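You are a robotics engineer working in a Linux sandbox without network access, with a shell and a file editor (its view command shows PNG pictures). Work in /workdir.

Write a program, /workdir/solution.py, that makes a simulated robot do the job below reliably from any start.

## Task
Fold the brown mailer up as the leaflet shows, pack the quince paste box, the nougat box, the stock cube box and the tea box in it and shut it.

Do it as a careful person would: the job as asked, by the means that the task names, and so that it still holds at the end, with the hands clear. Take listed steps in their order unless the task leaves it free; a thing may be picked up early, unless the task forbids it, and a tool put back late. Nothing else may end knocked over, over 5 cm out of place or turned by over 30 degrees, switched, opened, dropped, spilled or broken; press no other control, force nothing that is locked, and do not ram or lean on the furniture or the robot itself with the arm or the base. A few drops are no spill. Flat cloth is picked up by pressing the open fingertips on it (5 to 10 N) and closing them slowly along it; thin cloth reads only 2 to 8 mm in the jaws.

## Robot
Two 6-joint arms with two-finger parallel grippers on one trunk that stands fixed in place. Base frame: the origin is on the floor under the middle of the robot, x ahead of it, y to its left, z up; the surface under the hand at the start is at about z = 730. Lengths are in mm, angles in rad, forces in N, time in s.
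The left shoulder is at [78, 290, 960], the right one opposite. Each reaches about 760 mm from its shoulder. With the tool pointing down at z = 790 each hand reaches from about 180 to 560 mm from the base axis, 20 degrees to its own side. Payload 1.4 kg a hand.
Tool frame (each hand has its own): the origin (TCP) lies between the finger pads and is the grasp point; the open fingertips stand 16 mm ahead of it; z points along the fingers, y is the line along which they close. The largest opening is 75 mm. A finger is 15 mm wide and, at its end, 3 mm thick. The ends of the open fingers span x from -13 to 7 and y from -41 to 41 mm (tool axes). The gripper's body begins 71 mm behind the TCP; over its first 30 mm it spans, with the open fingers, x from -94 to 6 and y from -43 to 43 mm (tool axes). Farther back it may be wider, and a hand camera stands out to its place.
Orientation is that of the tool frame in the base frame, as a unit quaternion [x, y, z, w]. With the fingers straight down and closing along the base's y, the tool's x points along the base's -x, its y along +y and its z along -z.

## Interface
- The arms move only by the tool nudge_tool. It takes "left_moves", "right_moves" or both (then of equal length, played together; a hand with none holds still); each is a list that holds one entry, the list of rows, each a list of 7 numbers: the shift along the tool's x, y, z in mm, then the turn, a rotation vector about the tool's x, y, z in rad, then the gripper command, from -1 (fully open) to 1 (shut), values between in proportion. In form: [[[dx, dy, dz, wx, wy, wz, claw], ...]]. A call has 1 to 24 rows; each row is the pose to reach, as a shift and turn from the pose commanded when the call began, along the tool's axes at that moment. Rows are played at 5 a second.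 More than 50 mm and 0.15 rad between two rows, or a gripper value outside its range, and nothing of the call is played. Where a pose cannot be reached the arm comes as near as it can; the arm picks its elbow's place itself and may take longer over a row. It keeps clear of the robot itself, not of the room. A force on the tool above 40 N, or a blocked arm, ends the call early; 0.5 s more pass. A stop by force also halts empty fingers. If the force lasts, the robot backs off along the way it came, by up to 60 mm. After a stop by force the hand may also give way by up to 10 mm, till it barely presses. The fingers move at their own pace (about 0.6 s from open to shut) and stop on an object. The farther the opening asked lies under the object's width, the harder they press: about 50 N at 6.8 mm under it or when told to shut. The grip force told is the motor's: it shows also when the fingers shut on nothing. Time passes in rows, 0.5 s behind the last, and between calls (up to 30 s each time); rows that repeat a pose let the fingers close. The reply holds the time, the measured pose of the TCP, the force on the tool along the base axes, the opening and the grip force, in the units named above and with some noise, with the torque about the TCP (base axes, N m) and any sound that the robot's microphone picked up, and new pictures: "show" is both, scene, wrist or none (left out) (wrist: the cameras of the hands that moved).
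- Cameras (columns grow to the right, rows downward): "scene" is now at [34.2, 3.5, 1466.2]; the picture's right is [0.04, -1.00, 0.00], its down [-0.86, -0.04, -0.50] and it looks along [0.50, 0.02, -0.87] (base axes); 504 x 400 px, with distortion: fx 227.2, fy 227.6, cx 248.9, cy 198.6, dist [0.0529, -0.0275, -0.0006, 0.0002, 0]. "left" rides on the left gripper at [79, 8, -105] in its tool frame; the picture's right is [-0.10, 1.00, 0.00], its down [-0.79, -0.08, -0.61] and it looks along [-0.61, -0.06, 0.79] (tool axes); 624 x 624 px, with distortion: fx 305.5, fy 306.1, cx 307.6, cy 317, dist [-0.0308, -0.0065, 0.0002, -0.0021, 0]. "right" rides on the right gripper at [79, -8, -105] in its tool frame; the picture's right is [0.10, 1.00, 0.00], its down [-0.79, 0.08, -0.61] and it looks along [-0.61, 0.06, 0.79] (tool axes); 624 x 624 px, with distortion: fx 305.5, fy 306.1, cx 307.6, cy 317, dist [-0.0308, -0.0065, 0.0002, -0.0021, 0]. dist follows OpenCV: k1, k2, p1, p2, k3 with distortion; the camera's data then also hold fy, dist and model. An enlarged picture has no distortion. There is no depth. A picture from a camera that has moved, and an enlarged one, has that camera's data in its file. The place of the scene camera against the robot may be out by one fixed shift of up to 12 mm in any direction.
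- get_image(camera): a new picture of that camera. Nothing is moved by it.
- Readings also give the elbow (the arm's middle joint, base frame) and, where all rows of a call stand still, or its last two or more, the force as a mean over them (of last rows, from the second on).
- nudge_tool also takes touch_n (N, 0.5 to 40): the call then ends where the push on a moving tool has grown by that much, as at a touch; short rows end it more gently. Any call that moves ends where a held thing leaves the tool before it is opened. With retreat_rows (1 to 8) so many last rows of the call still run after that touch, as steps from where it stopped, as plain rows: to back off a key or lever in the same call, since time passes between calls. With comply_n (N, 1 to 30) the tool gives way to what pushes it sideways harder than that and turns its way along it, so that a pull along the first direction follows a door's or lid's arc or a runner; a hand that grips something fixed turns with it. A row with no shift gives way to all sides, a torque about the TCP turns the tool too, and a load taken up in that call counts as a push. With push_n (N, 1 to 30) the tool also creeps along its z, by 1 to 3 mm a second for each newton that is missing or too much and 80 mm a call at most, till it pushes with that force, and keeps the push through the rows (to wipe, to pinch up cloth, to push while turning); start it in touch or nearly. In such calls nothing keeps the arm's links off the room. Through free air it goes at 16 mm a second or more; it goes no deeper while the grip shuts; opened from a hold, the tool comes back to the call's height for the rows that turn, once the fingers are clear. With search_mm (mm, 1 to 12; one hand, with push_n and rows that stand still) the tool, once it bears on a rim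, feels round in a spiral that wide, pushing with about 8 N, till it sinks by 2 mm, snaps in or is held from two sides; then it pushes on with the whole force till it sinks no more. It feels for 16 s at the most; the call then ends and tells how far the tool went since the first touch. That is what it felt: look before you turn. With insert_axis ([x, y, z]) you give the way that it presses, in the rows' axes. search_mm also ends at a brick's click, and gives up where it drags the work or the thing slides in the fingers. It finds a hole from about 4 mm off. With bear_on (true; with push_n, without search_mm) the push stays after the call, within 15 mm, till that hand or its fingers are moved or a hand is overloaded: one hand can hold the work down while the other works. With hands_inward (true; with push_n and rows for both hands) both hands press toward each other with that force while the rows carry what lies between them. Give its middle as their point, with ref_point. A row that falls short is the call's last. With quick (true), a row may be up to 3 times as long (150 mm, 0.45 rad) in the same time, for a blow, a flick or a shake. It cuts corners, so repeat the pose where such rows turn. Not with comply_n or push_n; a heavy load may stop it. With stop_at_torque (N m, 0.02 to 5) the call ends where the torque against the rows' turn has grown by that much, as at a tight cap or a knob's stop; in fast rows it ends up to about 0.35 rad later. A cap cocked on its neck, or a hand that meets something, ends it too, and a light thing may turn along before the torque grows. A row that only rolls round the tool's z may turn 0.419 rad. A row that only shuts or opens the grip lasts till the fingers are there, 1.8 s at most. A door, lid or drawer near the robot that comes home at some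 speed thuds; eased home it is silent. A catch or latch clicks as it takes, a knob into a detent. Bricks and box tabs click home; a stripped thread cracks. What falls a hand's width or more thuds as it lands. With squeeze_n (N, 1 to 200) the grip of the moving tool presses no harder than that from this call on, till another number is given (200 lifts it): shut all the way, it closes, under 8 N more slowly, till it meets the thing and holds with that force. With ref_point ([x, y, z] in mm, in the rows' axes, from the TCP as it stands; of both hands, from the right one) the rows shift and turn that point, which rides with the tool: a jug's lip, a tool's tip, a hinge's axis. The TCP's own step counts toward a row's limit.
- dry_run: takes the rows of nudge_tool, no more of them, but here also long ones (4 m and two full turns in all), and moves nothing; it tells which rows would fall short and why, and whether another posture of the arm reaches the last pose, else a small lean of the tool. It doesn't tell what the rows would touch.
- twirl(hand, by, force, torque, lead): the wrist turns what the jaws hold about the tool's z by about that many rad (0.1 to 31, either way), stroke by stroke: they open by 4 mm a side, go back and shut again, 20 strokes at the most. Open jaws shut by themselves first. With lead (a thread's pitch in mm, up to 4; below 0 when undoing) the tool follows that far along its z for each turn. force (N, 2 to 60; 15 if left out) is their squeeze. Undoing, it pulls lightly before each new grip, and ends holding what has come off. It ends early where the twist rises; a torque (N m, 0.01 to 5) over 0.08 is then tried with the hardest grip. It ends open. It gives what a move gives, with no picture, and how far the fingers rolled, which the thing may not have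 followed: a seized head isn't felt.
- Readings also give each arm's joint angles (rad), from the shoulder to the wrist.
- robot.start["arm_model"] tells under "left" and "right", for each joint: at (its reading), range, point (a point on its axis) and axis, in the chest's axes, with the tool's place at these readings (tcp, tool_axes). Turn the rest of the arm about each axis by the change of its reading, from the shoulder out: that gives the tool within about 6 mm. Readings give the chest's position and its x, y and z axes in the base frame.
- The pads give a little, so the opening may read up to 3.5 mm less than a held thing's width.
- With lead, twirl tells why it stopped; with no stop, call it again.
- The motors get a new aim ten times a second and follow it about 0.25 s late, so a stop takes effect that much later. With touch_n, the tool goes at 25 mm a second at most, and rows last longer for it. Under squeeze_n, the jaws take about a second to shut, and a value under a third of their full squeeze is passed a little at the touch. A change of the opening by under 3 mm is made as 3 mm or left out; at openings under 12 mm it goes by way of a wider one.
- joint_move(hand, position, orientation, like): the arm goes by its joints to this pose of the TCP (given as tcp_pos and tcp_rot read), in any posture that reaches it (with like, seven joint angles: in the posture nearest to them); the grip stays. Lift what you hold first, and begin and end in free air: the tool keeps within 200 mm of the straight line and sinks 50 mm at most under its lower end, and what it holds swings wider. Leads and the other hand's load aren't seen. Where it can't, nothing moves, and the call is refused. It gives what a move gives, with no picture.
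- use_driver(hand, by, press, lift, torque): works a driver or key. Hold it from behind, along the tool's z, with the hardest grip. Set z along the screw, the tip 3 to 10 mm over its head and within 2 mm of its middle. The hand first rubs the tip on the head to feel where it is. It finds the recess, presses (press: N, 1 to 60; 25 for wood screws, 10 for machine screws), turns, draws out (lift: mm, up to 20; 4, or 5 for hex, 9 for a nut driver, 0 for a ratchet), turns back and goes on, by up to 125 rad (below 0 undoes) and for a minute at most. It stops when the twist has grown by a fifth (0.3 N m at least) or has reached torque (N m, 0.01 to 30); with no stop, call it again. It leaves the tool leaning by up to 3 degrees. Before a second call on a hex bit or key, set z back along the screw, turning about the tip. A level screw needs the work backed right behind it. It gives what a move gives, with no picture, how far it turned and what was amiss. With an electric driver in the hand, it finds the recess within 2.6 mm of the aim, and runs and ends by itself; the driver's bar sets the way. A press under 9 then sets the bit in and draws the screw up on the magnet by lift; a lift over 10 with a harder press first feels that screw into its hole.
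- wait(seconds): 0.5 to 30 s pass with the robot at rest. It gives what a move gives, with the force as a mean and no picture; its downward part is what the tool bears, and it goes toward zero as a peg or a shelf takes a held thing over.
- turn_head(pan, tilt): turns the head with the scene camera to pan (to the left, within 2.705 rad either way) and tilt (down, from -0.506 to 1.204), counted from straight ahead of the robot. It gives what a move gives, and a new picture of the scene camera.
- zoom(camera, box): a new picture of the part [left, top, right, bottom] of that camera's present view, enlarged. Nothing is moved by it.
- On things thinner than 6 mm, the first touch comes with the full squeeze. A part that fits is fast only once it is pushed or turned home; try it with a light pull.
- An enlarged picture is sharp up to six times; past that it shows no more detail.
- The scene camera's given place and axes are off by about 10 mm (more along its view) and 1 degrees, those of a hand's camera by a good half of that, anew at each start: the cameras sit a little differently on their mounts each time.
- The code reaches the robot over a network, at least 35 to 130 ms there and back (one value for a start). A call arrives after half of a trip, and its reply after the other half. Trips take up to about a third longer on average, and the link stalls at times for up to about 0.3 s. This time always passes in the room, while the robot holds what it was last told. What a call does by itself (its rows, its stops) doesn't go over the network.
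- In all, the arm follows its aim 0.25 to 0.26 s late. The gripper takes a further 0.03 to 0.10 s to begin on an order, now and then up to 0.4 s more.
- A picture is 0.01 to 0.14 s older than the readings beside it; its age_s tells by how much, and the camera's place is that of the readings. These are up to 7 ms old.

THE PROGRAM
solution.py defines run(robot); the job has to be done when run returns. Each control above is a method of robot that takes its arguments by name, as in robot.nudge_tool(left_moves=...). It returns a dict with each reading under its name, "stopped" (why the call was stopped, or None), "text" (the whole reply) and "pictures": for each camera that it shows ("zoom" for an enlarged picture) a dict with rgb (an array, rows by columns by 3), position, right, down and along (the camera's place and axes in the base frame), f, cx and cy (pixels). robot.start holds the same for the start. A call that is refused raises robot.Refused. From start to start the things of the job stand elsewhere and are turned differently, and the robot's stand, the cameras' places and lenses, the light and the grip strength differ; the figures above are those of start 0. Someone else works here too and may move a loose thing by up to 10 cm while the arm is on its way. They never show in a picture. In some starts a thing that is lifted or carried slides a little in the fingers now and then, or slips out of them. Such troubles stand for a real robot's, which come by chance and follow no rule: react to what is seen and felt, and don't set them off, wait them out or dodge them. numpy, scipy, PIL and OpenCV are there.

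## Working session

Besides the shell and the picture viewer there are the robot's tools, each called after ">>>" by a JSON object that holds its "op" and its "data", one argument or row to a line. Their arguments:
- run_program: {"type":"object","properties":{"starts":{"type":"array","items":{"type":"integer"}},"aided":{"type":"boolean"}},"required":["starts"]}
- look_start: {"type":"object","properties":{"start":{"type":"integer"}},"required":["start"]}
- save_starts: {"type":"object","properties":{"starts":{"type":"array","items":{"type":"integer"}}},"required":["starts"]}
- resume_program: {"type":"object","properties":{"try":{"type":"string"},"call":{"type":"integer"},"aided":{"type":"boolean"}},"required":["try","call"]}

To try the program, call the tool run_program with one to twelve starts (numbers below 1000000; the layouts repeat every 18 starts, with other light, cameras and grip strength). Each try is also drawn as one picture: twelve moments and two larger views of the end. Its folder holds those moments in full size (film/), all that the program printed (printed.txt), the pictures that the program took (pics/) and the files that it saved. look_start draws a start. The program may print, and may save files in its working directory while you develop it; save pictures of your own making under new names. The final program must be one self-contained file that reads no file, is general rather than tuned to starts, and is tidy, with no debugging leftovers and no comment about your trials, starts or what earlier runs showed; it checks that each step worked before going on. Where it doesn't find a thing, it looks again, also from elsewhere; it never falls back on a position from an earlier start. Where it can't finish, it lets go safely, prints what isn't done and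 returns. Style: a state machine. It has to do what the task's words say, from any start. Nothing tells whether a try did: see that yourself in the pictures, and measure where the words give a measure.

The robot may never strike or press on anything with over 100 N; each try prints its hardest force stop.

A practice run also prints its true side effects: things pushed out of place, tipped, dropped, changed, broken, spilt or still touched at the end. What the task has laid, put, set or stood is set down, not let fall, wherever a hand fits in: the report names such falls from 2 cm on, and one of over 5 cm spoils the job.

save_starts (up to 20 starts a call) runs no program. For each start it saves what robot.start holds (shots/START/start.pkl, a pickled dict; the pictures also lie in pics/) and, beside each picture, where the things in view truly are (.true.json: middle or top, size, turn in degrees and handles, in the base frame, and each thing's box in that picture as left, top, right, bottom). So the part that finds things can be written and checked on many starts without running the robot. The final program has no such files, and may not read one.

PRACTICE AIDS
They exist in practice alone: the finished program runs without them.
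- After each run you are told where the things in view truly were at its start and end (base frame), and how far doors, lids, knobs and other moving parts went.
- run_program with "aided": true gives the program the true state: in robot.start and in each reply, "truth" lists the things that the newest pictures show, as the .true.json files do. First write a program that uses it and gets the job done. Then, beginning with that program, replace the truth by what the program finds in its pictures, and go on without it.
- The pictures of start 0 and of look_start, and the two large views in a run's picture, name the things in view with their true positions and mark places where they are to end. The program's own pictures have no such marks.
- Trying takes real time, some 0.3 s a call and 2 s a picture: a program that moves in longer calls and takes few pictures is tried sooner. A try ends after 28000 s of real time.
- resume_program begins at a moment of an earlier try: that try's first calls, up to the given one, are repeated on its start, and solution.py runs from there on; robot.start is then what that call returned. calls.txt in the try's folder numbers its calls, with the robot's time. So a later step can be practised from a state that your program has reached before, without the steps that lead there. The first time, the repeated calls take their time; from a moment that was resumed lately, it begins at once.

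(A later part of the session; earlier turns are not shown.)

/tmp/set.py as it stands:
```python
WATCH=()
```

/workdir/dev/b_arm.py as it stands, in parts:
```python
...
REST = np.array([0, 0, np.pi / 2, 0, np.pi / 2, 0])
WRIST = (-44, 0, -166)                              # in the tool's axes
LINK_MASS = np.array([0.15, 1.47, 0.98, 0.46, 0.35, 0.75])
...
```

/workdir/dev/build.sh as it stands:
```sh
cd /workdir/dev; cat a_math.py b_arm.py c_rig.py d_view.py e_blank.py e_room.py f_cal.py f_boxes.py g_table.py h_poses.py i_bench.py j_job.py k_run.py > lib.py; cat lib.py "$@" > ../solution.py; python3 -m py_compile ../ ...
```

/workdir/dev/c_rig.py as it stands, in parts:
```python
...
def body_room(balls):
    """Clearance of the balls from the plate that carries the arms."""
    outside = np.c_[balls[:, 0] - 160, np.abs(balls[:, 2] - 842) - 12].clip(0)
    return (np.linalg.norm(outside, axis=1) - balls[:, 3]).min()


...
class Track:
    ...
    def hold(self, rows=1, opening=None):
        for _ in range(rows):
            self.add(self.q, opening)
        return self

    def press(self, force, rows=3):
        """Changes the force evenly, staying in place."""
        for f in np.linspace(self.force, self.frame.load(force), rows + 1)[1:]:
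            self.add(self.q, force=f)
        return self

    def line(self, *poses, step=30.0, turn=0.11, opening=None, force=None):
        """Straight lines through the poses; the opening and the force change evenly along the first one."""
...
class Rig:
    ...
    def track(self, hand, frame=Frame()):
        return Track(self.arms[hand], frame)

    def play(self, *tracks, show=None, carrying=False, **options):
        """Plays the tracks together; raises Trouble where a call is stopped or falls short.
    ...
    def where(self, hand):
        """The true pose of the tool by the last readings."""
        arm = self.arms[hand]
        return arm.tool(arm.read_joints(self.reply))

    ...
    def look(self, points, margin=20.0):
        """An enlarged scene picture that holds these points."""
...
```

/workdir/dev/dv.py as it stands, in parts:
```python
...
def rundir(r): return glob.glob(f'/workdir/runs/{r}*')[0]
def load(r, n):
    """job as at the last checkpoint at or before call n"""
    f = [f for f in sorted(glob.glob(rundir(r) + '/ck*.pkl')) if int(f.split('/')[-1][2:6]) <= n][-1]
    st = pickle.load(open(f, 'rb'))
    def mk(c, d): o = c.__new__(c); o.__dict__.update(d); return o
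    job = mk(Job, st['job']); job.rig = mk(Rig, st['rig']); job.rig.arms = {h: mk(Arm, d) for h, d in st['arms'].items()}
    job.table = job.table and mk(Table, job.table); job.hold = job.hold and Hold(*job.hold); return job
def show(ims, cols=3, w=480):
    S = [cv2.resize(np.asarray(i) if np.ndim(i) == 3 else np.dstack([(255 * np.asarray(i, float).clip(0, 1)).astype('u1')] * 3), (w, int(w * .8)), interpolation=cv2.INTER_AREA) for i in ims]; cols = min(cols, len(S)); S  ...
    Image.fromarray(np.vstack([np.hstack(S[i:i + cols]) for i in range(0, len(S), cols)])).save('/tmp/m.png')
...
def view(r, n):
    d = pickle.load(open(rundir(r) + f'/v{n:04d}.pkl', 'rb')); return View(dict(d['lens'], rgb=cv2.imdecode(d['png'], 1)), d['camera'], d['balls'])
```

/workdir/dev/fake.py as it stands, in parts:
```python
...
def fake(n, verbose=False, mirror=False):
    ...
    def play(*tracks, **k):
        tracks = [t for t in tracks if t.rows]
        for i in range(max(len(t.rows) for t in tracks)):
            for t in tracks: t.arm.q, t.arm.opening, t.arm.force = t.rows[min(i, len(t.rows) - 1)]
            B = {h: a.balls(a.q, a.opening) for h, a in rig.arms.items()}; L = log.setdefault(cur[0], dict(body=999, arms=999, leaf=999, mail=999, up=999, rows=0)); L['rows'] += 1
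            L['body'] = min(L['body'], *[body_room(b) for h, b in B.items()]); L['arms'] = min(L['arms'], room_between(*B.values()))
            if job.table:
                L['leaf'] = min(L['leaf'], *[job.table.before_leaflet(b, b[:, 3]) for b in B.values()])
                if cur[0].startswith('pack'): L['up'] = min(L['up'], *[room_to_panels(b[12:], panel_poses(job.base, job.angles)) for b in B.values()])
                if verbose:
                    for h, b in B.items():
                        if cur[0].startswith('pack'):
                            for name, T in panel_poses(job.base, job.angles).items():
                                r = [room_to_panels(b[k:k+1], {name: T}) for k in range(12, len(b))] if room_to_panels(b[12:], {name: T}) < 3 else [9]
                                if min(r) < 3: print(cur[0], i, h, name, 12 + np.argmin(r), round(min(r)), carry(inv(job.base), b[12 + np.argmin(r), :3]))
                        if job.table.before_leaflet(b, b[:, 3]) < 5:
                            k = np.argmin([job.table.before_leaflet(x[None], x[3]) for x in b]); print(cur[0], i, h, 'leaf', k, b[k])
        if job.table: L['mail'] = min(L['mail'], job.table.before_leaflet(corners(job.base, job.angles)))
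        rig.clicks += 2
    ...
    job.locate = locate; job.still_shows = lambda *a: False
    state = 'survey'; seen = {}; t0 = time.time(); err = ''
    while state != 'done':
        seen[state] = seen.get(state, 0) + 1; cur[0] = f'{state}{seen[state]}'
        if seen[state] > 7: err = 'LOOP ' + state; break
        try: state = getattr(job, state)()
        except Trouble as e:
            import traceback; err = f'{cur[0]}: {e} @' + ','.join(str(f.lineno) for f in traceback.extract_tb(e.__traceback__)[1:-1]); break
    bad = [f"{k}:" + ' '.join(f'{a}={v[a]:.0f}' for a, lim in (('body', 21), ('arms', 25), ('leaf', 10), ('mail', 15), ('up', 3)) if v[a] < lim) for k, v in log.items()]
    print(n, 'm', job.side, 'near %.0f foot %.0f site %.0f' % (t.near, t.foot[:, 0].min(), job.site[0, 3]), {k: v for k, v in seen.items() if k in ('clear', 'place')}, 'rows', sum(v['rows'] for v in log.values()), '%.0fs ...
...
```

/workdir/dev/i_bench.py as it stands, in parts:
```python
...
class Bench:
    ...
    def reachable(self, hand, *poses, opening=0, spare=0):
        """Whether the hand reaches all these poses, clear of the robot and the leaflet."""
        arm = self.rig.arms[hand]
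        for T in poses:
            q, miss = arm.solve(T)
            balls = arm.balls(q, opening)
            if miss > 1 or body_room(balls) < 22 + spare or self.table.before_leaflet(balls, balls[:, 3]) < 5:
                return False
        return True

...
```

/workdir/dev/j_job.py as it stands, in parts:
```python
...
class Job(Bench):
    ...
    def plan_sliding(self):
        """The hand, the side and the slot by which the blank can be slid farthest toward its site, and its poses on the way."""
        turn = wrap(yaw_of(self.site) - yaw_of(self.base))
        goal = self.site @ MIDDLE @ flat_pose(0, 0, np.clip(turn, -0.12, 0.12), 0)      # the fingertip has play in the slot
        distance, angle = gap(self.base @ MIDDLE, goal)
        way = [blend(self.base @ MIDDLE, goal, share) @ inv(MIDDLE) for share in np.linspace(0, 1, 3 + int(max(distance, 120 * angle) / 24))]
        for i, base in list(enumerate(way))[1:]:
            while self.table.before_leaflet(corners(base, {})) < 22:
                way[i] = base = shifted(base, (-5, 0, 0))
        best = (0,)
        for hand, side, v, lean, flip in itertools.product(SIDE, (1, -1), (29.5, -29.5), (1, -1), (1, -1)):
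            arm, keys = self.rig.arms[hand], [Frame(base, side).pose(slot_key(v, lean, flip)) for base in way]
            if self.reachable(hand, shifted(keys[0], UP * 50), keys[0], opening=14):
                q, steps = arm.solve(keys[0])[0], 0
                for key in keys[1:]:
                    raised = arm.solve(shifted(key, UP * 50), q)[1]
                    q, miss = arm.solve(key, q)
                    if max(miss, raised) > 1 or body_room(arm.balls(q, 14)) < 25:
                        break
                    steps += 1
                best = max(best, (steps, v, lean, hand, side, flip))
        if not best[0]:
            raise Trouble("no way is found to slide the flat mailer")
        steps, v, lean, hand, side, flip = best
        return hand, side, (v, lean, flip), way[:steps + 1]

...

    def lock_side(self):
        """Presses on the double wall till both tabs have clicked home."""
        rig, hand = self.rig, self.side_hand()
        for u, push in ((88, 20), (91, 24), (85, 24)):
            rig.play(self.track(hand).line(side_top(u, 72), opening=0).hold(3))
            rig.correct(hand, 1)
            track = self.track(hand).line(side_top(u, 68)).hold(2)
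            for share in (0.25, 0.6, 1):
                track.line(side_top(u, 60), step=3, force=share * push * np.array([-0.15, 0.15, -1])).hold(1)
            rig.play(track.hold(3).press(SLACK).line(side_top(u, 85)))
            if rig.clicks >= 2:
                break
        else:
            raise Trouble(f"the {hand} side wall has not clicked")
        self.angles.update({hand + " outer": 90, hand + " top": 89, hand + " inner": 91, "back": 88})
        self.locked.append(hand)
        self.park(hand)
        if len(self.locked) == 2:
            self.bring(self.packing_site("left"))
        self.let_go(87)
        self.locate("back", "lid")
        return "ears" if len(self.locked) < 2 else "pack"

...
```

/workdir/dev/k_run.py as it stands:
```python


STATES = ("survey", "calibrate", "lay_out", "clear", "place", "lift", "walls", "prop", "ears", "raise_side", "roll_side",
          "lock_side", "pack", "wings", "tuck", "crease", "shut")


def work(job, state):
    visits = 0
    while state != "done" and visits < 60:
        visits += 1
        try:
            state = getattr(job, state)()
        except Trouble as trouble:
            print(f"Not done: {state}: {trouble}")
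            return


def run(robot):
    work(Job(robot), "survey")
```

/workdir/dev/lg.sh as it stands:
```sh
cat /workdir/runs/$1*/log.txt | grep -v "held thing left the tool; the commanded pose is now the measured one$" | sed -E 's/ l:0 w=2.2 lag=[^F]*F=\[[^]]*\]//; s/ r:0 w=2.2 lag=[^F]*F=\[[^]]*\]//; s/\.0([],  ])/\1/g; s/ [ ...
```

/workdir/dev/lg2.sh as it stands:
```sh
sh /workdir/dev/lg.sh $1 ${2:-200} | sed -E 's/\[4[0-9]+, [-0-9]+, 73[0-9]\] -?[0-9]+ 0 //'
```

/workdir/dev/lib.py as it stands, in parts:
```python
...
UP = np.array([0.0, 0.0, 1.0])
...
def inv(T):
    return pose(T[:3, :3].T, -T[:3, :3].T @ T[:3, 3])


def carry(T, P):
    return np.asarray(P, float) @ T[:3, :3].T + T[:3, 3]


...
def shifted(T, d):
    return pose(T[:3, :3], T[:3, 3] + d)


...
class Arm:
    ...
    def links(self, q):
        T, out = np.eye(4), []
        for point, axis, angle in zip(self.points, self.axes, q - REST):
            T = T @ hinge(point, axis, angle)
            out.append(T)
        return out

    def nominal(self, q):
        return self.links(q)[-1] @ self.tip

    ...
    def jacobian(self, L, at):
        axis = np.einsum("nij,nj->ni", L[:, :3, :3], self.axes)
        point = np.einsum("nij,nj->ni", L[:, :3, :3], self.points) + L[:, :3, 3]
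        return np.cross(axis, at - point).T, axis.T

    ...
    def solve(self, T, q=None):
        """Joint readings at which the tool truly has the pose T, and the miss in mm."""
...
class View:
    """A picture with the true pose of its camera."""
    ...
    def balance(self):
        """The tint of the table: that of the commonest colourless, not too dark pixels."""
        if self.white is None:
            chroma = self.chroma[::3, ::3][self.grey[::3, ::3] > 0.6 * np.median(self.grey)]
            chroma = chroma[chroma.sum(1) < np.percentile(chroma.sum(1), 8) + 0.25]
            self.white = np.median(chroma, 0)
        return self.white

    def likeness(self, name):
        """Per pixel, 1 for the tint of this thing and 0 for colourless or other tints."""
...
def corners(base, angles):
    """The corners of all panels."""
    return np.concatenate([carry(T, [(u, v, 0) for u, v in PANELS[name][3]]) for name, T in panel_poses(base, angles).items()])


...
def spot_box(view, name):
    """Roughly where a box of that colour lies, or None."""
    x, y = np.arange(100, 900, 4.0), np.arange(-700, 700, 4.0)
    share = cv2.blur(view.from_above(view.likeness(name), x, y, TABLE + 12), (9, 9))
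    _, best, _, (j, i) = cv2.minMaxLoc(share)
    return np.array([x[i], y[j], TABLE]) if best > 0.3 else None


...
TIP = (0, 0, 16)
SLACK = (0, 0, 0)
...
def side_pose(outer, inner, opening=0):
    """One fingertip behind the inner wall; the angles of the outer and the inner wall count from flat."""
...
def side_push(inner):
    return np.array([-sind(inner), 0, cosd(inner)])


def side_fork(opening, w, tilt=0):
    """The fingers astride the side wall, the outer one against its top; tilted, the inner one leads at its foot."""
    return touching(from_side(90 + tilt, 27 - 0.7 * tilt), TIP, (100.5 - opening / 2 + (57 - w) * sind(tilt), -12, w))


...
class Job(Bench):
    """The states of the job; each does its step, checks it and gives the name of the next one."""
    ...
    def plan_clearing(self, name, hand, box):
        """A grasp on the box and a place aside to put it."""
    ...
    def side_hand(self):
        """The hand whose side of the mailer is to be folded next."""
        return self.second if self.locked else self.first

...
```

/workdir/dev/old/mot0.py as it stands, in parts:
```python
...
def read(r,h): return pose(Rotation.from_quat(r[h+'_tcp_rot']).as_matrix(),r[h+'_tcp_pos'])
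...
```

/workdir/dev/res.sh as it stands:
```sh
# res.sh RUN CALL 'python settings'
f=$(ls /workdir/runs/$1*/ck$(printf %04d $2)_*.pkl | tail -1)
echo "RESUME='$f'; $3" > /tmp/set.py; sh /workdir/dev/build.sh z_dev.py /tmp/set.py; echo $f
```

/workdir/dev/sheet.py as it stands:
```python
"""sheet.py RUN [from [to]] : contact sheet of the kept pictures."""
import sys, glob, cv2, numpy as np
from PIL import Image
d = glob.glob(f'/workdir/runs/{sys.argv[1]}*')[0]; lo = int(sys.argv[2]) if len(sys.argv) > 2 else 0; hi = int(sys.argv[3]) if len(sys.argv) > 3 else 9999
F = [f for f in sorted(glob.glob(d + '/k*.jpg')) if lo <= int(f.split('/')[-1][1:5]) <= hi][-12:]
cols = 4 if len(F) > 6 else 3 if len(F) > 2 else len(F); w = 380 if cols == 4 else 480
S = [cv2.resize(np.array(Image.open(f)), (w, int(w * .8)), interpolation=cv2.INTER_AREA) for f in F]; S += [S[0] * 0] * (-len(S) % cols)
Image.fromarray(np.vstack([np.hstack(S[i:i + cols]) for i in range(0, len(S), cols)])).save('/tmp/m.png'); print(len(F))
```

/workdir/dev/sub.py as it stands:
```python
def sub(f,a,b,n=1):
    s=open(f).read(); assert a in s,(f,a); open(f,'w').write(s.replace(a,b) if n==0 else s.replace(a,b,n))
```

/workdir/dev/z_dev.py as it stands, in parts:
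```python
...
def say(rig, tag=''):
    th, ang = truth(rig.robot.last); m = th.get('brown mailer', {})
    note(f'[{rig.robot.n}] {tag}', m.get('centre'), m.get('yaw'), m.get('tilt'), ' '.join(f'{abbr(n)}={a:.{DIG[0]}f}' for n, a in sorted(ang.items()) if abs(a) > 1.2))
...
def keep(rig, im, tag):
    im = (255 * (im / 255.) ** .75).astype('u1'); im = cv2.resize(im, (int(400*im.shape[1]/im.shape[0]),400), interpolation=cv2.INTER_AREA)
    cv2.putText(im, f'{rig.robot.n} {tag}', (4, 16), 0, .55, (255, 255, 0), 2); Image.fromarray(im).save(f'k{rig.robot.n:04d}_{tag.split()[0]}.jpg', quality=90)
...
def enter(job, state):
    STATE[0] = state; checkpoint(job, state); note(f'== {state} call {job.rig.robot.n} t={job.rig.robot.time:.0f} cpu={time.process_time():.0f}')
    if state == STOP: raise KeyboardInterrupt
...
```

View /tmp/m.png

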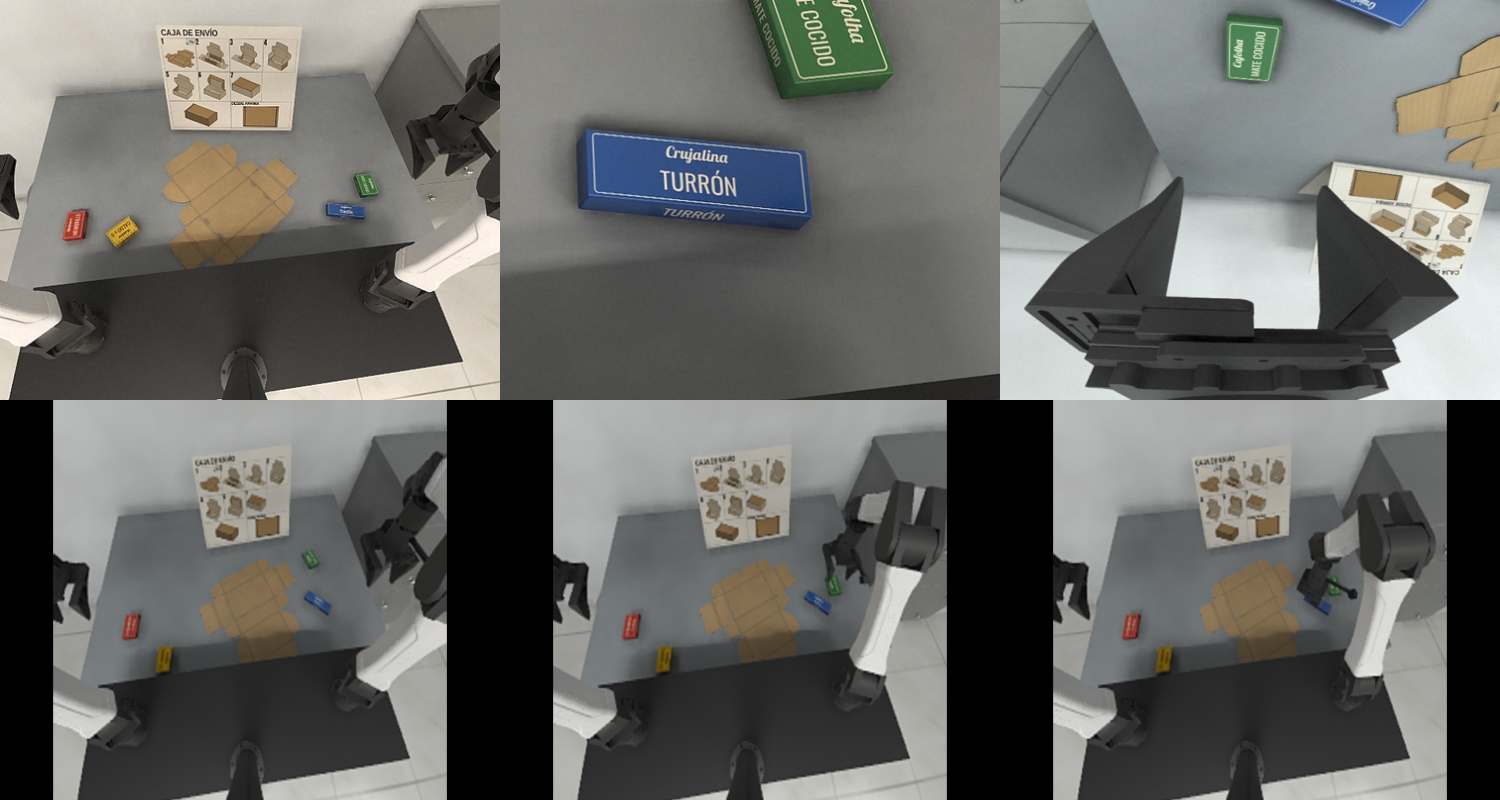

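```bash
cd /workdir/dev; cat > s.py <<'E'
from dv import *
v0=view('097_start1',62); near=spot_box(v0,'nougat box'); v=view('097_start1',63); print(near, v.balance(), v0.balance())
ims=[v.likeness('nougat box'), np.array(Image.open(sorted(glob.glob(rundir('097_start9')+'/film/*'))[-1]).convert('RGB')), np.array(Image.open(rundir('097_start9')+'/film.png').convert('RGB'))[600:,700:]]
show(ims,3,500)
job=load('097_start9',70); t=job.table; print(t.near,t.left,t.right,t.turn)
for r in ('097_start0','097_start1','097_start4','094'):
    t=load(r,70).table; print(r,t.near,t.left,t.right,round(math.degrees(math.atan2(t.turn[1,0],t.turn[0,0])),1))
E
python3 s.py; ls ../runs/097_start9 | head -30 | tr '\n' ' '; grep -l cabinet ../shots/*/pics/*.json | head -3;  python3 -c "
import json;d=json.load(open('/workdir/shots/9/pics/000_scene.true.json'));d=d if isinstance(d,list) else list(d.values())[0]
print([t['name'] for t in d if 'mailer' not in t['name']])"
```

```text
[ 296. -380.  730.] [-0.31 -0.4 ] [0.02 0.04]
215.0 612.0 -572.0 [[ 1.    0.03]
 [-0.03  1.  ]]
097_start0 268.0 632.0 -552.0 0.5
097_start1 215.0 612.0 -576.0 -1.5
097_start4 276.0 592.0 -592.0 0.0
094 220.0 640.0 -544.0 0.0
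calls.txt ck0000_survey.pkl ck0004_calibrate.pkl ck0015_calibrate.pkl ck0027_lay_out.pkl ck0028_clear.pkl ck0043_clear.pkl ck0058_clear.pkl film film.png k0015_calibrate.jpg k0027_calibrate.jpg k0037_clear.jpg k0052_clear.jpg k0067_clear.jpg k0075_clear.jpg k0076_end.jpg log.txt pics printed.txt solution.py v0002.pkl v0003.pkl v0004.pkl v0005.pkl v0006.pkl v0007.pkl v0008.pkl v0010.pkl v0011.pkl Traceback (most recent call last):
  File "<string>", line 3, in <module>
    print([t['name'] for t in d if 'mailer' not in t['name']])
                              ^
TypeError: 'float' object is not iterable
```

View /tmp/m.png

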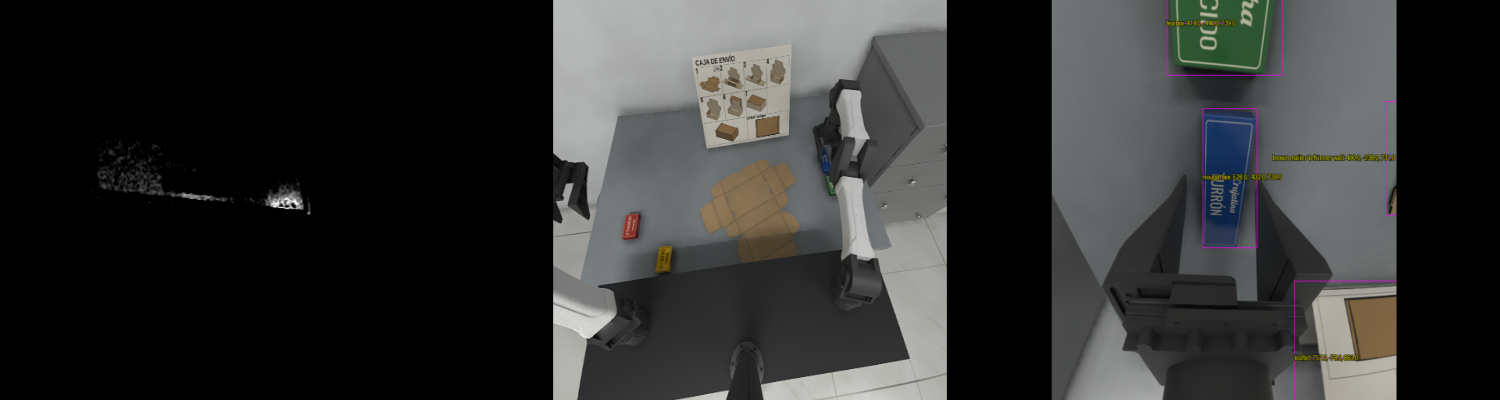

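```bash
cd /workdir/dev; python3 - <<'E'
from sub import sub
sub('d_view.py','''        """The tint of the table: that of the commonest colourless, not too dark pixels."""
        if self.white is None:
            chroma = self.chroma[::3, ::3][self.grey[::3, ::3] > 0.6 * np.median(self.grey)]
            chroma = chroma[chroma.sum(1) < np.percentile(chroma.sum(1), 8) + 0.25]
''','''        """The tint of the table: that of the least warm of the not too dark pixels round the picture's middle."""
        if self.white is None:
            around = self.grey > 0.6 * np.median(self.grey)
            around[self.height // 5:-self.height // 5, self.width // 5:-self.width // 5] = False
            chroma = self.chroma[::3, ::3][around[::3, ::3]]
            chroma = chroma[chroma.sum(1) < np.percentile(chroma.sum(1), 18) + 0.22]
''')
E
cp lib.py lib_old.py; sh build.sh; cat > s.py <<'E'
from dv import *
import lib_old
for r in ('097_start0','097_start1','097_start4','097_start9','096'):
    for f in sorted(glob.glob(rundir(r)+'/v*.pkl')):
        n=int(f[-8:-4]); v=view(r,n); old=lib_old.View(dict(v.lens,rgb=v.rgb),v.camera).balance()
        if np.abs(old-v.balance()).max()>0.04: print(r,n,old,v.balance())
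job=load('097_start9',70); arm=job.rig.arms['right']; print(arm.low,arm.high)
plan=job.plan_clearing('nougat box','right',job.boxes['nougat box']); print(plan[1][:3,3])
for h in (0,22,45):
    q,m=arm.solve(shifted(plan[1]@plan[0],UP*h)); print(q,m, arm.links(q)[2][:3,:3]@[0,0,0]+carry(arm.links(q)[2],arm.points[2]))
    L=np.array(arm.links(q)); J=np.vstack(arm.jacobian(L,arm.nominal(q)[:3,3])); J[:3]/=1000; print(np.linalg.svd(J)[1])
E
python3 s.py
```

```text
097_start1 63 [-0.31 -0.4 ] [0.   0.03]
[-2.58 -1.54  0.03 -1.54  0.03 -2.06] [3.02 2.06 3.05 1.54 3.11 2.06]
[ 545. -435.  739.]
[-0.26  1.37  0.51  1.17  1.6  -0.23] 0.006658645471025829 [ 329.35 -371.78 1012.42]
[1.83 1.46 1.01 0.36 0.35 0.03]
[-0.26  1.35  0.46  1.24  1.6  -0.23] 0.014796131831148807 [ 328.52 -371.52 1016.54]
[1.82 1.46 1.01 0.36 0.35 0.02]
[-0.26  1.38  0.32  1.35  1.6  -0.23] 0.012434786786207049 [ 329.72 -371.81 1010.61]
[1.82 1.46 1.01 0.36 0.36 0.01]
```

```bash
cd /workdir/dev; rm lib_old.py; python3 - <<'E'
from sub import sub
sub('i_bench.py','if miss > 1 or body_room(balls)','if miss > 1 or q[2] < BENT or body_room(balls)')
sub('b_arm.py','WRIST = (','BENT = 0.7                                          # with a straighter elbow the force reads false\nWRIST = (')
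sub('j_job.py','if max(miss, raised) > 1 or','if max(miss, raised) > 1 or q[2] < BENT + 0.1 or')
sub('fake.py',"leaf=999,","leaf=999, elbow=999,")
sub('fake.py',"            if job.table:\n","            L['elbow'] = min(L['elbow'], *[100 * a.q[2] for a in rig.arms.values()])\n            if job.table:\n")
sub('fake.py',"('body', 21),","('body', 21), ('elbow', 68),")
sub('fake.py',"('up', 3)","('up', -30)")
sub('fake.py',"('arms', 25)","('arms', 22)")
E
sh res.sh 097_start4 154 "WATCH=('roll_side',); STOP='lock_side'"; (OMP_NUM_THREADS=1 python3 fake.py 0 1 2 3 4 5 6 7 8 > /tmp/fake.txt 2>&1 &)
```

```text
/workdir/runs/097_start4/ck0154_roll_side.pkl
```

>>> {"op": "resume_program", "data": {
  "try": "097_start4",
  "call": 154,
  "aided": true
}}

```text
start 4: the program ran to its end; ended at 341 s after 27 calls; force stops 0; side effects: ob box front is still touched; picture: runs/098_start4/film.png
truly, at the start (base frame, mm): brown mailer middle [420.0, -18.0, 731.0], turned 135.0 degrees; quince paste box middle [510.0, 369.0, 739.0], turned 177.0 degrees; brown mailer inside top [417.0, -21.0, 733.0], turned 135.0 degrees; nougat box middle [421.0, -336.0, 739.0], turned 80.0 degrees; stock cube box middle [382.0, 404.0, 739.0], turned 110.0 degrees; tea box middle [584.0, -266.0, 739.0], turned -46.0 degrees; brown mailer right front ear middle [394.0, 126.0, 731.0], turned to -0.0 degrees (shut 90.0, open 0.0); brown mailer right wall top middle [307.0, 95.0, 731.0], turned to 0.0 degrees (shut 90.0, open 0.0); brown mailer right inner wall middle [285.0, 117.0, 731.0], turned to 0.0 degrees (shut 90.0, open 0.0); brown mailer right outer wall middle [330.0, 72.0, 731.0], turned to -0.0 degrees (shut 90.0, open 0.0); brown mailer front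 wall middle [480.0, 42.0, 731.0], turned to 0.0 degrees (shut 90.0, open 0.0); brown mailer lid middle [300.0, -137.0, 731.0], turned to -0.0 degrees (shut 90.0, open 0.0); brown mailer tuck flap middle [244.0, -193.0, 731.0], turned to -0.0 degrees (shut 90.0, open 0.0); brown mailer right back ear middle [276.0, 8.0, 731.0], turned to 0.0 degrees (shut 90.0, open 0.0); brown mailer back wall middle [359.0, -78.0, 731.0], turned to -0.0 degrees (shut 90.0, open 0.0); brown mailer left lid wing middle [376.0, -214.0, 731.0], turned to 0.0 degrees (shut 90.0, open 0.0)
truly, at the end (base frame, mm): brown mailer middle [424.0, -12.0, 732.0], turned -93.0 degrees; quince paste box middle [495.0, 433.0, 739.0], turned -179.0 degrees; brown mailer inside top [428.0, -12.0, 733.0], turned -93.0 degrees; nougat box middle [345.0, -437.0, 739.0], turned -1.0 degrees; stock cube box middle [348.0, 434.0, 739.0], turned 0.0 degrees; tea box middle [496.0, -436.0, 739.0], turned 0.0 degrees; brown mailer left inner wall middle [430.0, 94.0, 791.0], turned to 66.1 degrees (shut 90.0, open 0.0); brown mailer right front ear middle [358.0, -128.0, 759.0], turned to 0.0 degrees (shut 90.0, open 0.0); brown mailer left front ear middle [396.0, 87.0, 760.0], turned to 85.2 degrees (shut 90.0, open 0.0); brown mailer front wall middle [365.0, -8.0, 760.0], turned to 86.1 degrees (shut 90.0, open 0.0); brown mailer left wall top middle [432.0, 121.0, 780.0], turned to 46.0 degrees (shut 90.0, open 0.0); brown mailer left outer wall middle [431.0, 104.0, 754.0], turned to 51.8 degrees (shut 90.0, open 0.0); brown mailer left back ear middle [465.0, 82.0, 762.0], turned to 87.6 degrees (shut 90.0, open 0.0); brown mailer right outer wall middle [416.0, -139.0, 732.0], turned to 0.5 degrees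 (shut 90.0, open 0.0); brown mailer left lid wing middle [503.0, 91.0, 843.0], turned to -1.2 degrees (shut 90.0, open 0.0); brown mailer right wall top middle [414.0, -170.0, 732.0], turned to -0.3 degrees (shut 90.0, open 0.0)
truly, parts that move: brown mailer right front ear turns from 90 (shut) to 0 (open) degrees: -0 at the start, -0 to -0 on the way, 0 at the end; brown mailer right wall top turns from 90 (shut) to 0 (open) degrees: 0 at the start, -1.3 to 0 on the way, -0.3 at the end; brown mailer right inner wall turns from 90 (shut) to 0 (open) degrees: 0 at the start, -0.4 to 0 on the way, -0.4 at the end; brown mailer right outer wall turns from 90 (shut) to 0 (open) degrees: -0 at the start, -5.6 to 3.9 on the way, 0.5 at the end; brown mailer front wall turns from 90 (shut) to 0 (open) degrees: 0 at the start, -3.9 to 121.3 on the way, 86.1 at the end; brown mailer lid turns from 90 (shut) to 0 (open) degrees: -0 at the start, -1 to 4.7 on the way, -0.8 at the end; brown mailer tuck flap turns from 90 (shut) to 0 (open) degrees: -0 at the start, -0 to -0 on the way, -0 at the end; brown mailer right back ear turns from 90 (shut) to 0 (open) degrees: 0 at the start, -75.4 to 1.5 on the way, -55.8 at the end
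```

```bash
cd /workdir/dev; sh lg2.sh 098 170 | sed -E 's/ r:0 w=.*//'; python3 sheet.py 098; cat /tmp/fake.txt
```

```text
== roll_side call 154 t=0 cpu=0
[155]   roll_side l:24 w=27.8 lag=[ -3 -12 -12] F=[-1 -1  3]
[156]   watch back=83 front=86 Lbe=90 Lfe=89 Linner=74 Louter=89 Ltop=82
[157]   roll_side l:4 w=24.2 lag=[-1 -9 -1] F=[-1 -3  2]
[158]   watch back=83 front=86 Lbe=90 Lfe=89 Linner=82 Louter=89 Ltop=83
[159]   roll_side l:3 w=22.1 lag=[ 3 -6  4] F=[-3 -4  3]
[160]   watch back=83 front=86 Lbe=93 Lfe=93 Linner=86 Louter=91 Ltop=79
[162]   roll_side l:3 w=18.7 lag=[1 1 3] F=[ 0 -1  3]
[163]   watch back=82 front=86 Lbe=89 Lfe=89 Linner=101 Louter=89 Ltop=72
[164]   roll_side l:3 w=15.3 lag=[2 1 3] F=[0 0 3]
[165]   watch front=86 Lbe=91 Lfe=92 Linner=107 Louter=90 Ltop=68
[167]   roll_side l:3 w=12.2 lag=[1 1 3] F=[1 1 4]
[168]   watch front=86 Lbe=90 Lfe=90 Linner=111 Louter=90 Ltop=69
[169]   roll_side l:3 w=11.2 lag=[4 1 3] F=[0 1 1]
[170]   watch front=86 Lbe=90 Lfe=90 Linner=112 Louter=90 Ltop=68
[171]   roll_side l:3 w=10.4 lag=[6 1 3] F=[0 0 2]
[172]   watch front=86 Lbe=90 Lfe=90 Linner=113 Louter=90 Ltop=67
[173]   roll_side l:4 w=9.9 lag=[3 1 2] F=[-3 -5 24]
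[174]   watch front=86 Lbe=90 Lfe=90 Linner=112 Louter=90 Ltop=68
[175]   roll_side l:6 w=10.7 lag=[  5  -1 -11] F=[-3 -3  8]
[176]   watch back=82 front=86 Lbe=90 Lfe=90 Linner=111 Louter=90 Ltop=69
[177]   roll_side l:6 w=13.8 lag=[  4  -2 -11] F=[ 0 -1  6]
[178]   watch back=83 front=86 Lbe=90 Lfe=90 Linner=111 Louter=90 Ltop=69
[179]   roll_side l:8 w=29.9 lag=[ 0  0 -1] F=[ 1  3 -1]
[180]   watch front=86 Lbe=88 Lfe=85 Linner=66 Louter=52 Ltop=46
== lock_side call 180 t=341 cpu=1
[181] END front=86 Lbe=88 Lfe=85 Linner=66 Louter=52 Ltop=46
time 340.8
12
0 m 1 near 280 foot 768 site 410 {'clear': 5, 'place': 2} rows 2459 15s  | tuck1:elbow=62
1 m -1 near 215 foot 634 site 385 {'clear': 5, 'place': 2} rows 2488 14s  | tuck1:elbow=62
2 m -1 near 276 foot 734 site 410 {'clear': 5, 'place': 2} rows 2404 14s  | tuck1:elbow=62
3 m 1 near 215 foot 643 site 390 {'clear': 3, 'place': 2} rows 2355 14s  | tuck1:elbow=62
4 m 1 near 264 foot 735 site 410 {'clear': 5, 'place': 2} rows 2463 15s  | tuck1:elbow=62
5 m 1 near 280 foot 696 site 410 {'clear': 5, 'place': 2} rows 2454 14s  | tuck1:elbow=62
6 m -1 near 215 foot 640 site 390 {'clear': 5, 'place': 2} rows 2437 15s  | calibrate1:mail=5; calibrate2:mail=5; clear1:mail=5; clear2:mail=5; clear3:mail=5; clear4:mail=5; place1:mail=5; tuck1:elbow=62
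7 m -1 near 215 foot 650 site 405 {'clear': 5, 'place': 2} rows 2475 15s  | tuck1:elbow=62
8 m 1 near 215 foot 612 site 410 {'clear': 5, 'place': 2} rows 2472 17s  | tuck1:elbow=62
```

```bash
cd /workdir/dev; cat > /tmp/x.py <<'E'
def roll_side(self):
    enter(self, 'roll_side'); DIG[0]=1; job=self; rig=self.rig
    hand = self.side_hand()
    def tell(tag):
        v = rig.look(corners(job.base, job.angles), 10); T=inv(job.base) @ rig.where(hand); say(rig, f'{tag} clicks {rig.clicks} S={rig.reply[hand + "_finger_force"]} tip {carry(T, TIP).round()} tilt {math.degrees(T[0,2]):.1f}'); keep(rig, v.rgb, tag)
    rig.clicks, track = 0, self.track(hand)
    for inner, opening in ((120, 0), (135, 10), (150, 24), (165, 36), (180, 36)):
        track.line(side_pose(90, inner, opening), opening=opening, step=6, force=7.5 * side_push(inner))
    track.hold(1)
    for opening, w, down, clear in ((36, 53, 10, 8), (33, 46, 9, 4), (29, 36, 6, 0)):
        track.line(shifted(side_fork(opening, w), clear * U), opening=opening, force=-down * UP, step=4).hold(2)
    rig.play(track)
    for opening, w, tilt in ((25, 25, 4), (22, 22, 7), (19, 22, 7), (16, 22, 7), (13, 22, 7)):
        rig.play(self.track(hand).line(side_fork(opening, w, tilt), opening=opening, force=SLACK, step=8).hold(2))
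    tell('W13')
    rig.play(self.track(hand).press((8, 0, 0), 2)); tell('out8')
    for F in (10, 16, 22, 28):
        rig.play(self.track(hand).press((8, 0.15 * F, -F), 2)); tell(f'F{F}')
    rig.play(self.track(hand).press(SLACK).hold(3, 30).line(side_fork(26, 75))); tell('out')
    raise KeyboardInterrupt
Job.roll_side = roll_side
E
echo "RESUME='/workdir/runs/097_start4/ck0154_roll_side.pkl'" > /tmp/set.py; sh build.sh z_dev.py /tmp/set.py /tmp/x.py; echo 'sh /workdir/dev/lg2.sh $1 ${2:-200} | sed -E "s/ [lr]:0 w=2[^]]*\][^]]*\]//; s/ [LR](be|fe)=(89|90)(\.[0-9])?//g; s/ front=[0-9.]+//"' > lg3.sh
```

```text
(no output)
```

>>> {"op": "resume_program", "data": {
  "try": "097_start4",
  "call": 154,
  "aided": true
}}

```text
start 4: the program ran to its end; ended at 338 s after 22 calls; force stops 0; side effects: ob box front is still touched; picture: runs/099_start4/film.png
truly, at the start (base frame, mm): brown mailer middle [420.0, -18.0, 731.0], turned 135.0 degrees; quince paste box middle [510.0, 369.0, 739.0], turned 177.0 degrees; brown mailer inside top [417.0, -21.0, 733.0], turned 135.0 degrees; nougat box middle [421.0, -336.0, 739.0], turned 80.0 degrees; stock cube box middle [382.0, 404.0, 739.0], turned 110.0 degrees; tea box middle [584.0, -266.0, 739.0], turned -46.0 degrees; brown mailer right front ear middle [394.0, 126.0, 731.0], turned to -0.0 degrees (shut 90.0, open 0.0); brown mailer right wall top middle [307.0, 95.0, 731.0], turned to 0.0 degrees (shut 90.0, open 0.0); brown mailer right inner wall middle [285.0, 117.0, 731.0], turned to 0.0 degrees (shut 90.0, open 0.0); brown mailer right outer wall middle [330.0, 72.0, 731.0], turned to -0.0 degrees (shut 90.0, open 0.0); brown mailer front wall middle [480.0, 42.0,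 731.0], turned to 0.0 degrees (shut 90.0, open 0.0); brown mailer lid middle [300.0, -137.0, 731.0], turned to -0.0 degrees (shut 90.0, open 0.0); brown mailer tuck flap middle [244.0, -193.0, 731.0], turned to -0.0 degrees (shut 90.0, open 0.0); brown mailer right back ear middle [276.0, 8.0, 731.0], turned to 0.0 degrees (shut 90.0, open 0.0); brown mailer back wall middle [359.0, -78.0, 731.0], turned to -0.0 degrees (shut 90.0, open 0.0); brown mailer left lid wing middle [376.0, -214.0, 731.0], turned to 0.0 degrees (shut 90.0, open 0.0)
truly, at the end (base frame, mm): brown mailer middle [423.0, -11.0, 731.0], turned -93.0 degrees; brown mailer inside top [427.0, -11.0, 733.0], turned -93.0 degrees; nougat box middle [345.0, -437.0, 739.0], turned -1.0 degrees; stock cube box middle [348.0, 434.0, 739.0], turned 0.0 degrees; brown mailer left wall top middle [429.0, 84.0, 789.0], turned to 76.1 degrees (shut 90.0, open 0.0); brown mailer right front ear middle [358.0, -127.0, 759.0], turned to 0.0 degrees (shut 90.0, open 0.0); brown mailer left inner wall middle [428.0, 80.0, 762.0], turned to 103.0 degrees (shut 90.0, open 0.0); brown mailer left front ear middle [395.0, 86.0, 760.0], turned to 89.5 degrees (shut 90.0, open 0.0); brown mailer left outer wall middle [429.0, 88.0, 760.0], turned to 89.6 degrees (shut 90.0, open 0.0); brown mailer front wall middle [365.0, -7.0, 760.0], turned to 86.0 degrees (shut 90.0, open 0.0); brown mailer left back ear middle [464.0, 82.0, 761.0], turned to 89.5 degrees (shut 90.0, open 0.0); brown mailer right outer wall middle [416.0, -138.0, 732.0], turned to 0.5 degrees (shut 90.0, open 0.0); brown mailer left lid wing middle [500.0, 93.0, 843.0], turned to -1.2 degrees (shut 90.0, open 0.0); brown mailer right wall top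 middle [414.0, -169.0, 732.0], turned to -0.3 degrees (shut 90.0, open 0.0); brown mailer lid middle [494.0, -15.0, 843.0], turned to -0.7 degrees (shut 90.0, open 0.0); brown mailer back wall middle [483.0, -14.0, 760.0], turned to 83.0 degrees (shut 90.0, open 0.0)
truly, parts that move: brown mailer right front ear turns from 90 (shut) to 0 (open) degrees: -0 at the start, -0 to -0 on the way, 0 at the end; brown mailer right wall top turns from 90 (shut) to 0 (open) degrees: 0 at the start, -0.3 to 0 on the way, -0.3 at the end; brown mailer right inner wall turns from 90 (shut) to 0 (open) degrees: 0 at the start, 0 to 0 on the way, 0 at the end; brown mailer right outer wall turns from 90 (shut) to 0 (open) degrees: -0 at the start, -0 to 0.6 on the way, 0.5 at the end; brown mailer front wall turns from 90 (shut) to 0 (open) degrees: 0 at the start, 0 to 86.7 on the way, 86 at the end; brown mailer lid turns from 90 (shut) to 0 (open) degrees: -0 at the start, -0.7 to -0 on the way, -0.7 at the end; brown mailer tuck flap turns from 90 (shut) to 0 (open) degrees: -0 at the start, -0 to -0 on the way, -0 at the end; brown mailer right back ear turns from 90 (shut) to 0 (open) degrees: 0 at the start, 0 to 0 on the way, 0 at the end
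```

```bash
cd /workdir/dev; sh lg3.sh 099 190
```

```text
== roll_side call 154 t=0 cpu=0
[155]   roll_side l:24 w=27.8 lag=[ -3 -12 -12] F=[-1  0  3]
[156]   roll_side l:4 w=24.2 lag=[ -1 -11  -2] F=[-1 -3  2]
[157]   roll_side l:3 w=22.4 lag=[ 2 -8  1] F=[-2 -3  2]
[159]   roll_side l:3 w=18.7 lag=[ 0 -3  2] F=[-1  0  1]
[160]   roll_side l:3 w=15.6 lag=[ 1 -3  2] F=[1 0 2]
[162]   roll_side l:3 w=12.2 lag=[ 1 -3  1] F=[ 0 -1  1]
[163] W13 clicks 0 S=2.4 tip [-97. -15.  23.] tilt -6 back=82.6 Linner=109.9 Louter=90.4 Ltop=70.2
[164]   roll_side l:2 w=12.5 lag=[-4 -2  1] F=[ 7 -1  2]
[165] out8 clicks 0 S=4.3 tip [-103.  -15.   23.] tilt -7.2 back=82.7 Linner=109.3 Louter=89.9 Ltop=70.8
[166]   roll_side l:2 w=12.7 lag=[-4 -2 -6] F=[ 7 -1  8]
[167] F10 clicks 0 S=5.6 tip [-103.  -15.   16.] tilt -6.8 back=82.8 Linner=107.8 Louter=90 Ltop=72.4
[168]   roll_side l:2 w=12.5 lag=[ -5  -2 -16] F=[ 7 -2  9]
[169] F16 clicks 0 S=5.3 tip [-104.  -14.    6.] tilt -6.7 back=83.2 Linner=102.6 Louter=90.3 Ltop=77.8
[170]   roll_side l:2 w=12.5 lag=[ -6  -2 -17] F=[ 8 -2 13]
[171] F22 clicks 0 S=4.7 tip [-104.  -14.    5.] tilt -6.7 back=83.2 Linner=102.1 Louter=90.3 Ltop=78.3
[172]   roll_side l:2 w=12.5 lag=[ -6  -3 -18] F=[ 6 -4 21]
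[173] F28 clicks 0 S=4.3 tip [-105.  -16.    4.] tilt -6.9 back=83.3 Linner=101.7 Louter=90.4 Ltop=78.6
[174]   roll_side l:8 w=30.4 lag=[-1  1 -1] F=[ 1  2 -3]
[175] out clicks 0 S=0 tip [-89. -11.  74.] tilt -0 Linner=103 Louter=89.6 Ltop=76.1
[176] END Linner=103 Louter=89.6 Ltop=76.1
time 337.9
```

```bash
cd /workdir/dev; python3 - <<'E'
from sub import sub
s=open('j_job.py').read()
a=s.index('    def roll_side(self):'); b=s.index('    def lock_side(self):')
s=s[:a]+'''    def roll_side(self):
        """Rolls the inner wall over the ears, till the fingers stand astride the double wall."""
        track = self.track(self.side_hand())
        for inner, opening in ((120, 0), (135, 10), (150, 24), (165, 36), (180, 36)):
            track.line(side_pose(90, inner, opening), opening=opening, step=6, force=7.5 * side_push(inner))
        track.hold(1)
        for opening, w, down, clear in ((36, 53, 10, 8), (33, 46, 9, 4), (29, 36, 6, 0)):
            track.line(shifted(side_fork(opening, w), clear * U), opening=opening, force=-down * UP, step=4).hold(2)
        self.rig.play(track)
        return "squeeze_side"

    def squeeze_side(self):
        """Squeezes the double wall, in small steps for a light grip, and strokes the inner wall down, its tabs into their slots."""
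        rig, hand = self.rig, self.side_hand()
        rig.clicks = 0
        rig.play(self.track(hand).line(side_fork(25, 27, 4), opening=25, force=SLACK, step=8).hold(2))
        for openings in ((22, 19, 16, 13), (19, 16, 13, 10)):
            for opening in openings if rig.clicks < 2 else ():
                rig.play(self.track(hand).hold(2, opening).line(side_fork(opening, 24, 7), step=8).hold(1))
            if rig.clicks < 2:
                rig.play(self.track(hand).press((9, 0, 0), 2).press((9, 1.5, -10), 2).press((9, 3.3, -22), 8).hold(1).press(SLACK))
        rig.play(self.track(hand).hold(3, 30).line(side_fork(26, 75)))
        return "lock_side"

'''+s[b:]
open('j_job.py','w').write(s)
sub('k_run.py','"lock_side",','"squeeze_side", "lock_side",')
E
echo "WATCH=('squeeze_side',)" > /tmp/set.py; sh build.sh z_dev.py /tmp/set.py
```

```text
(no output)
```

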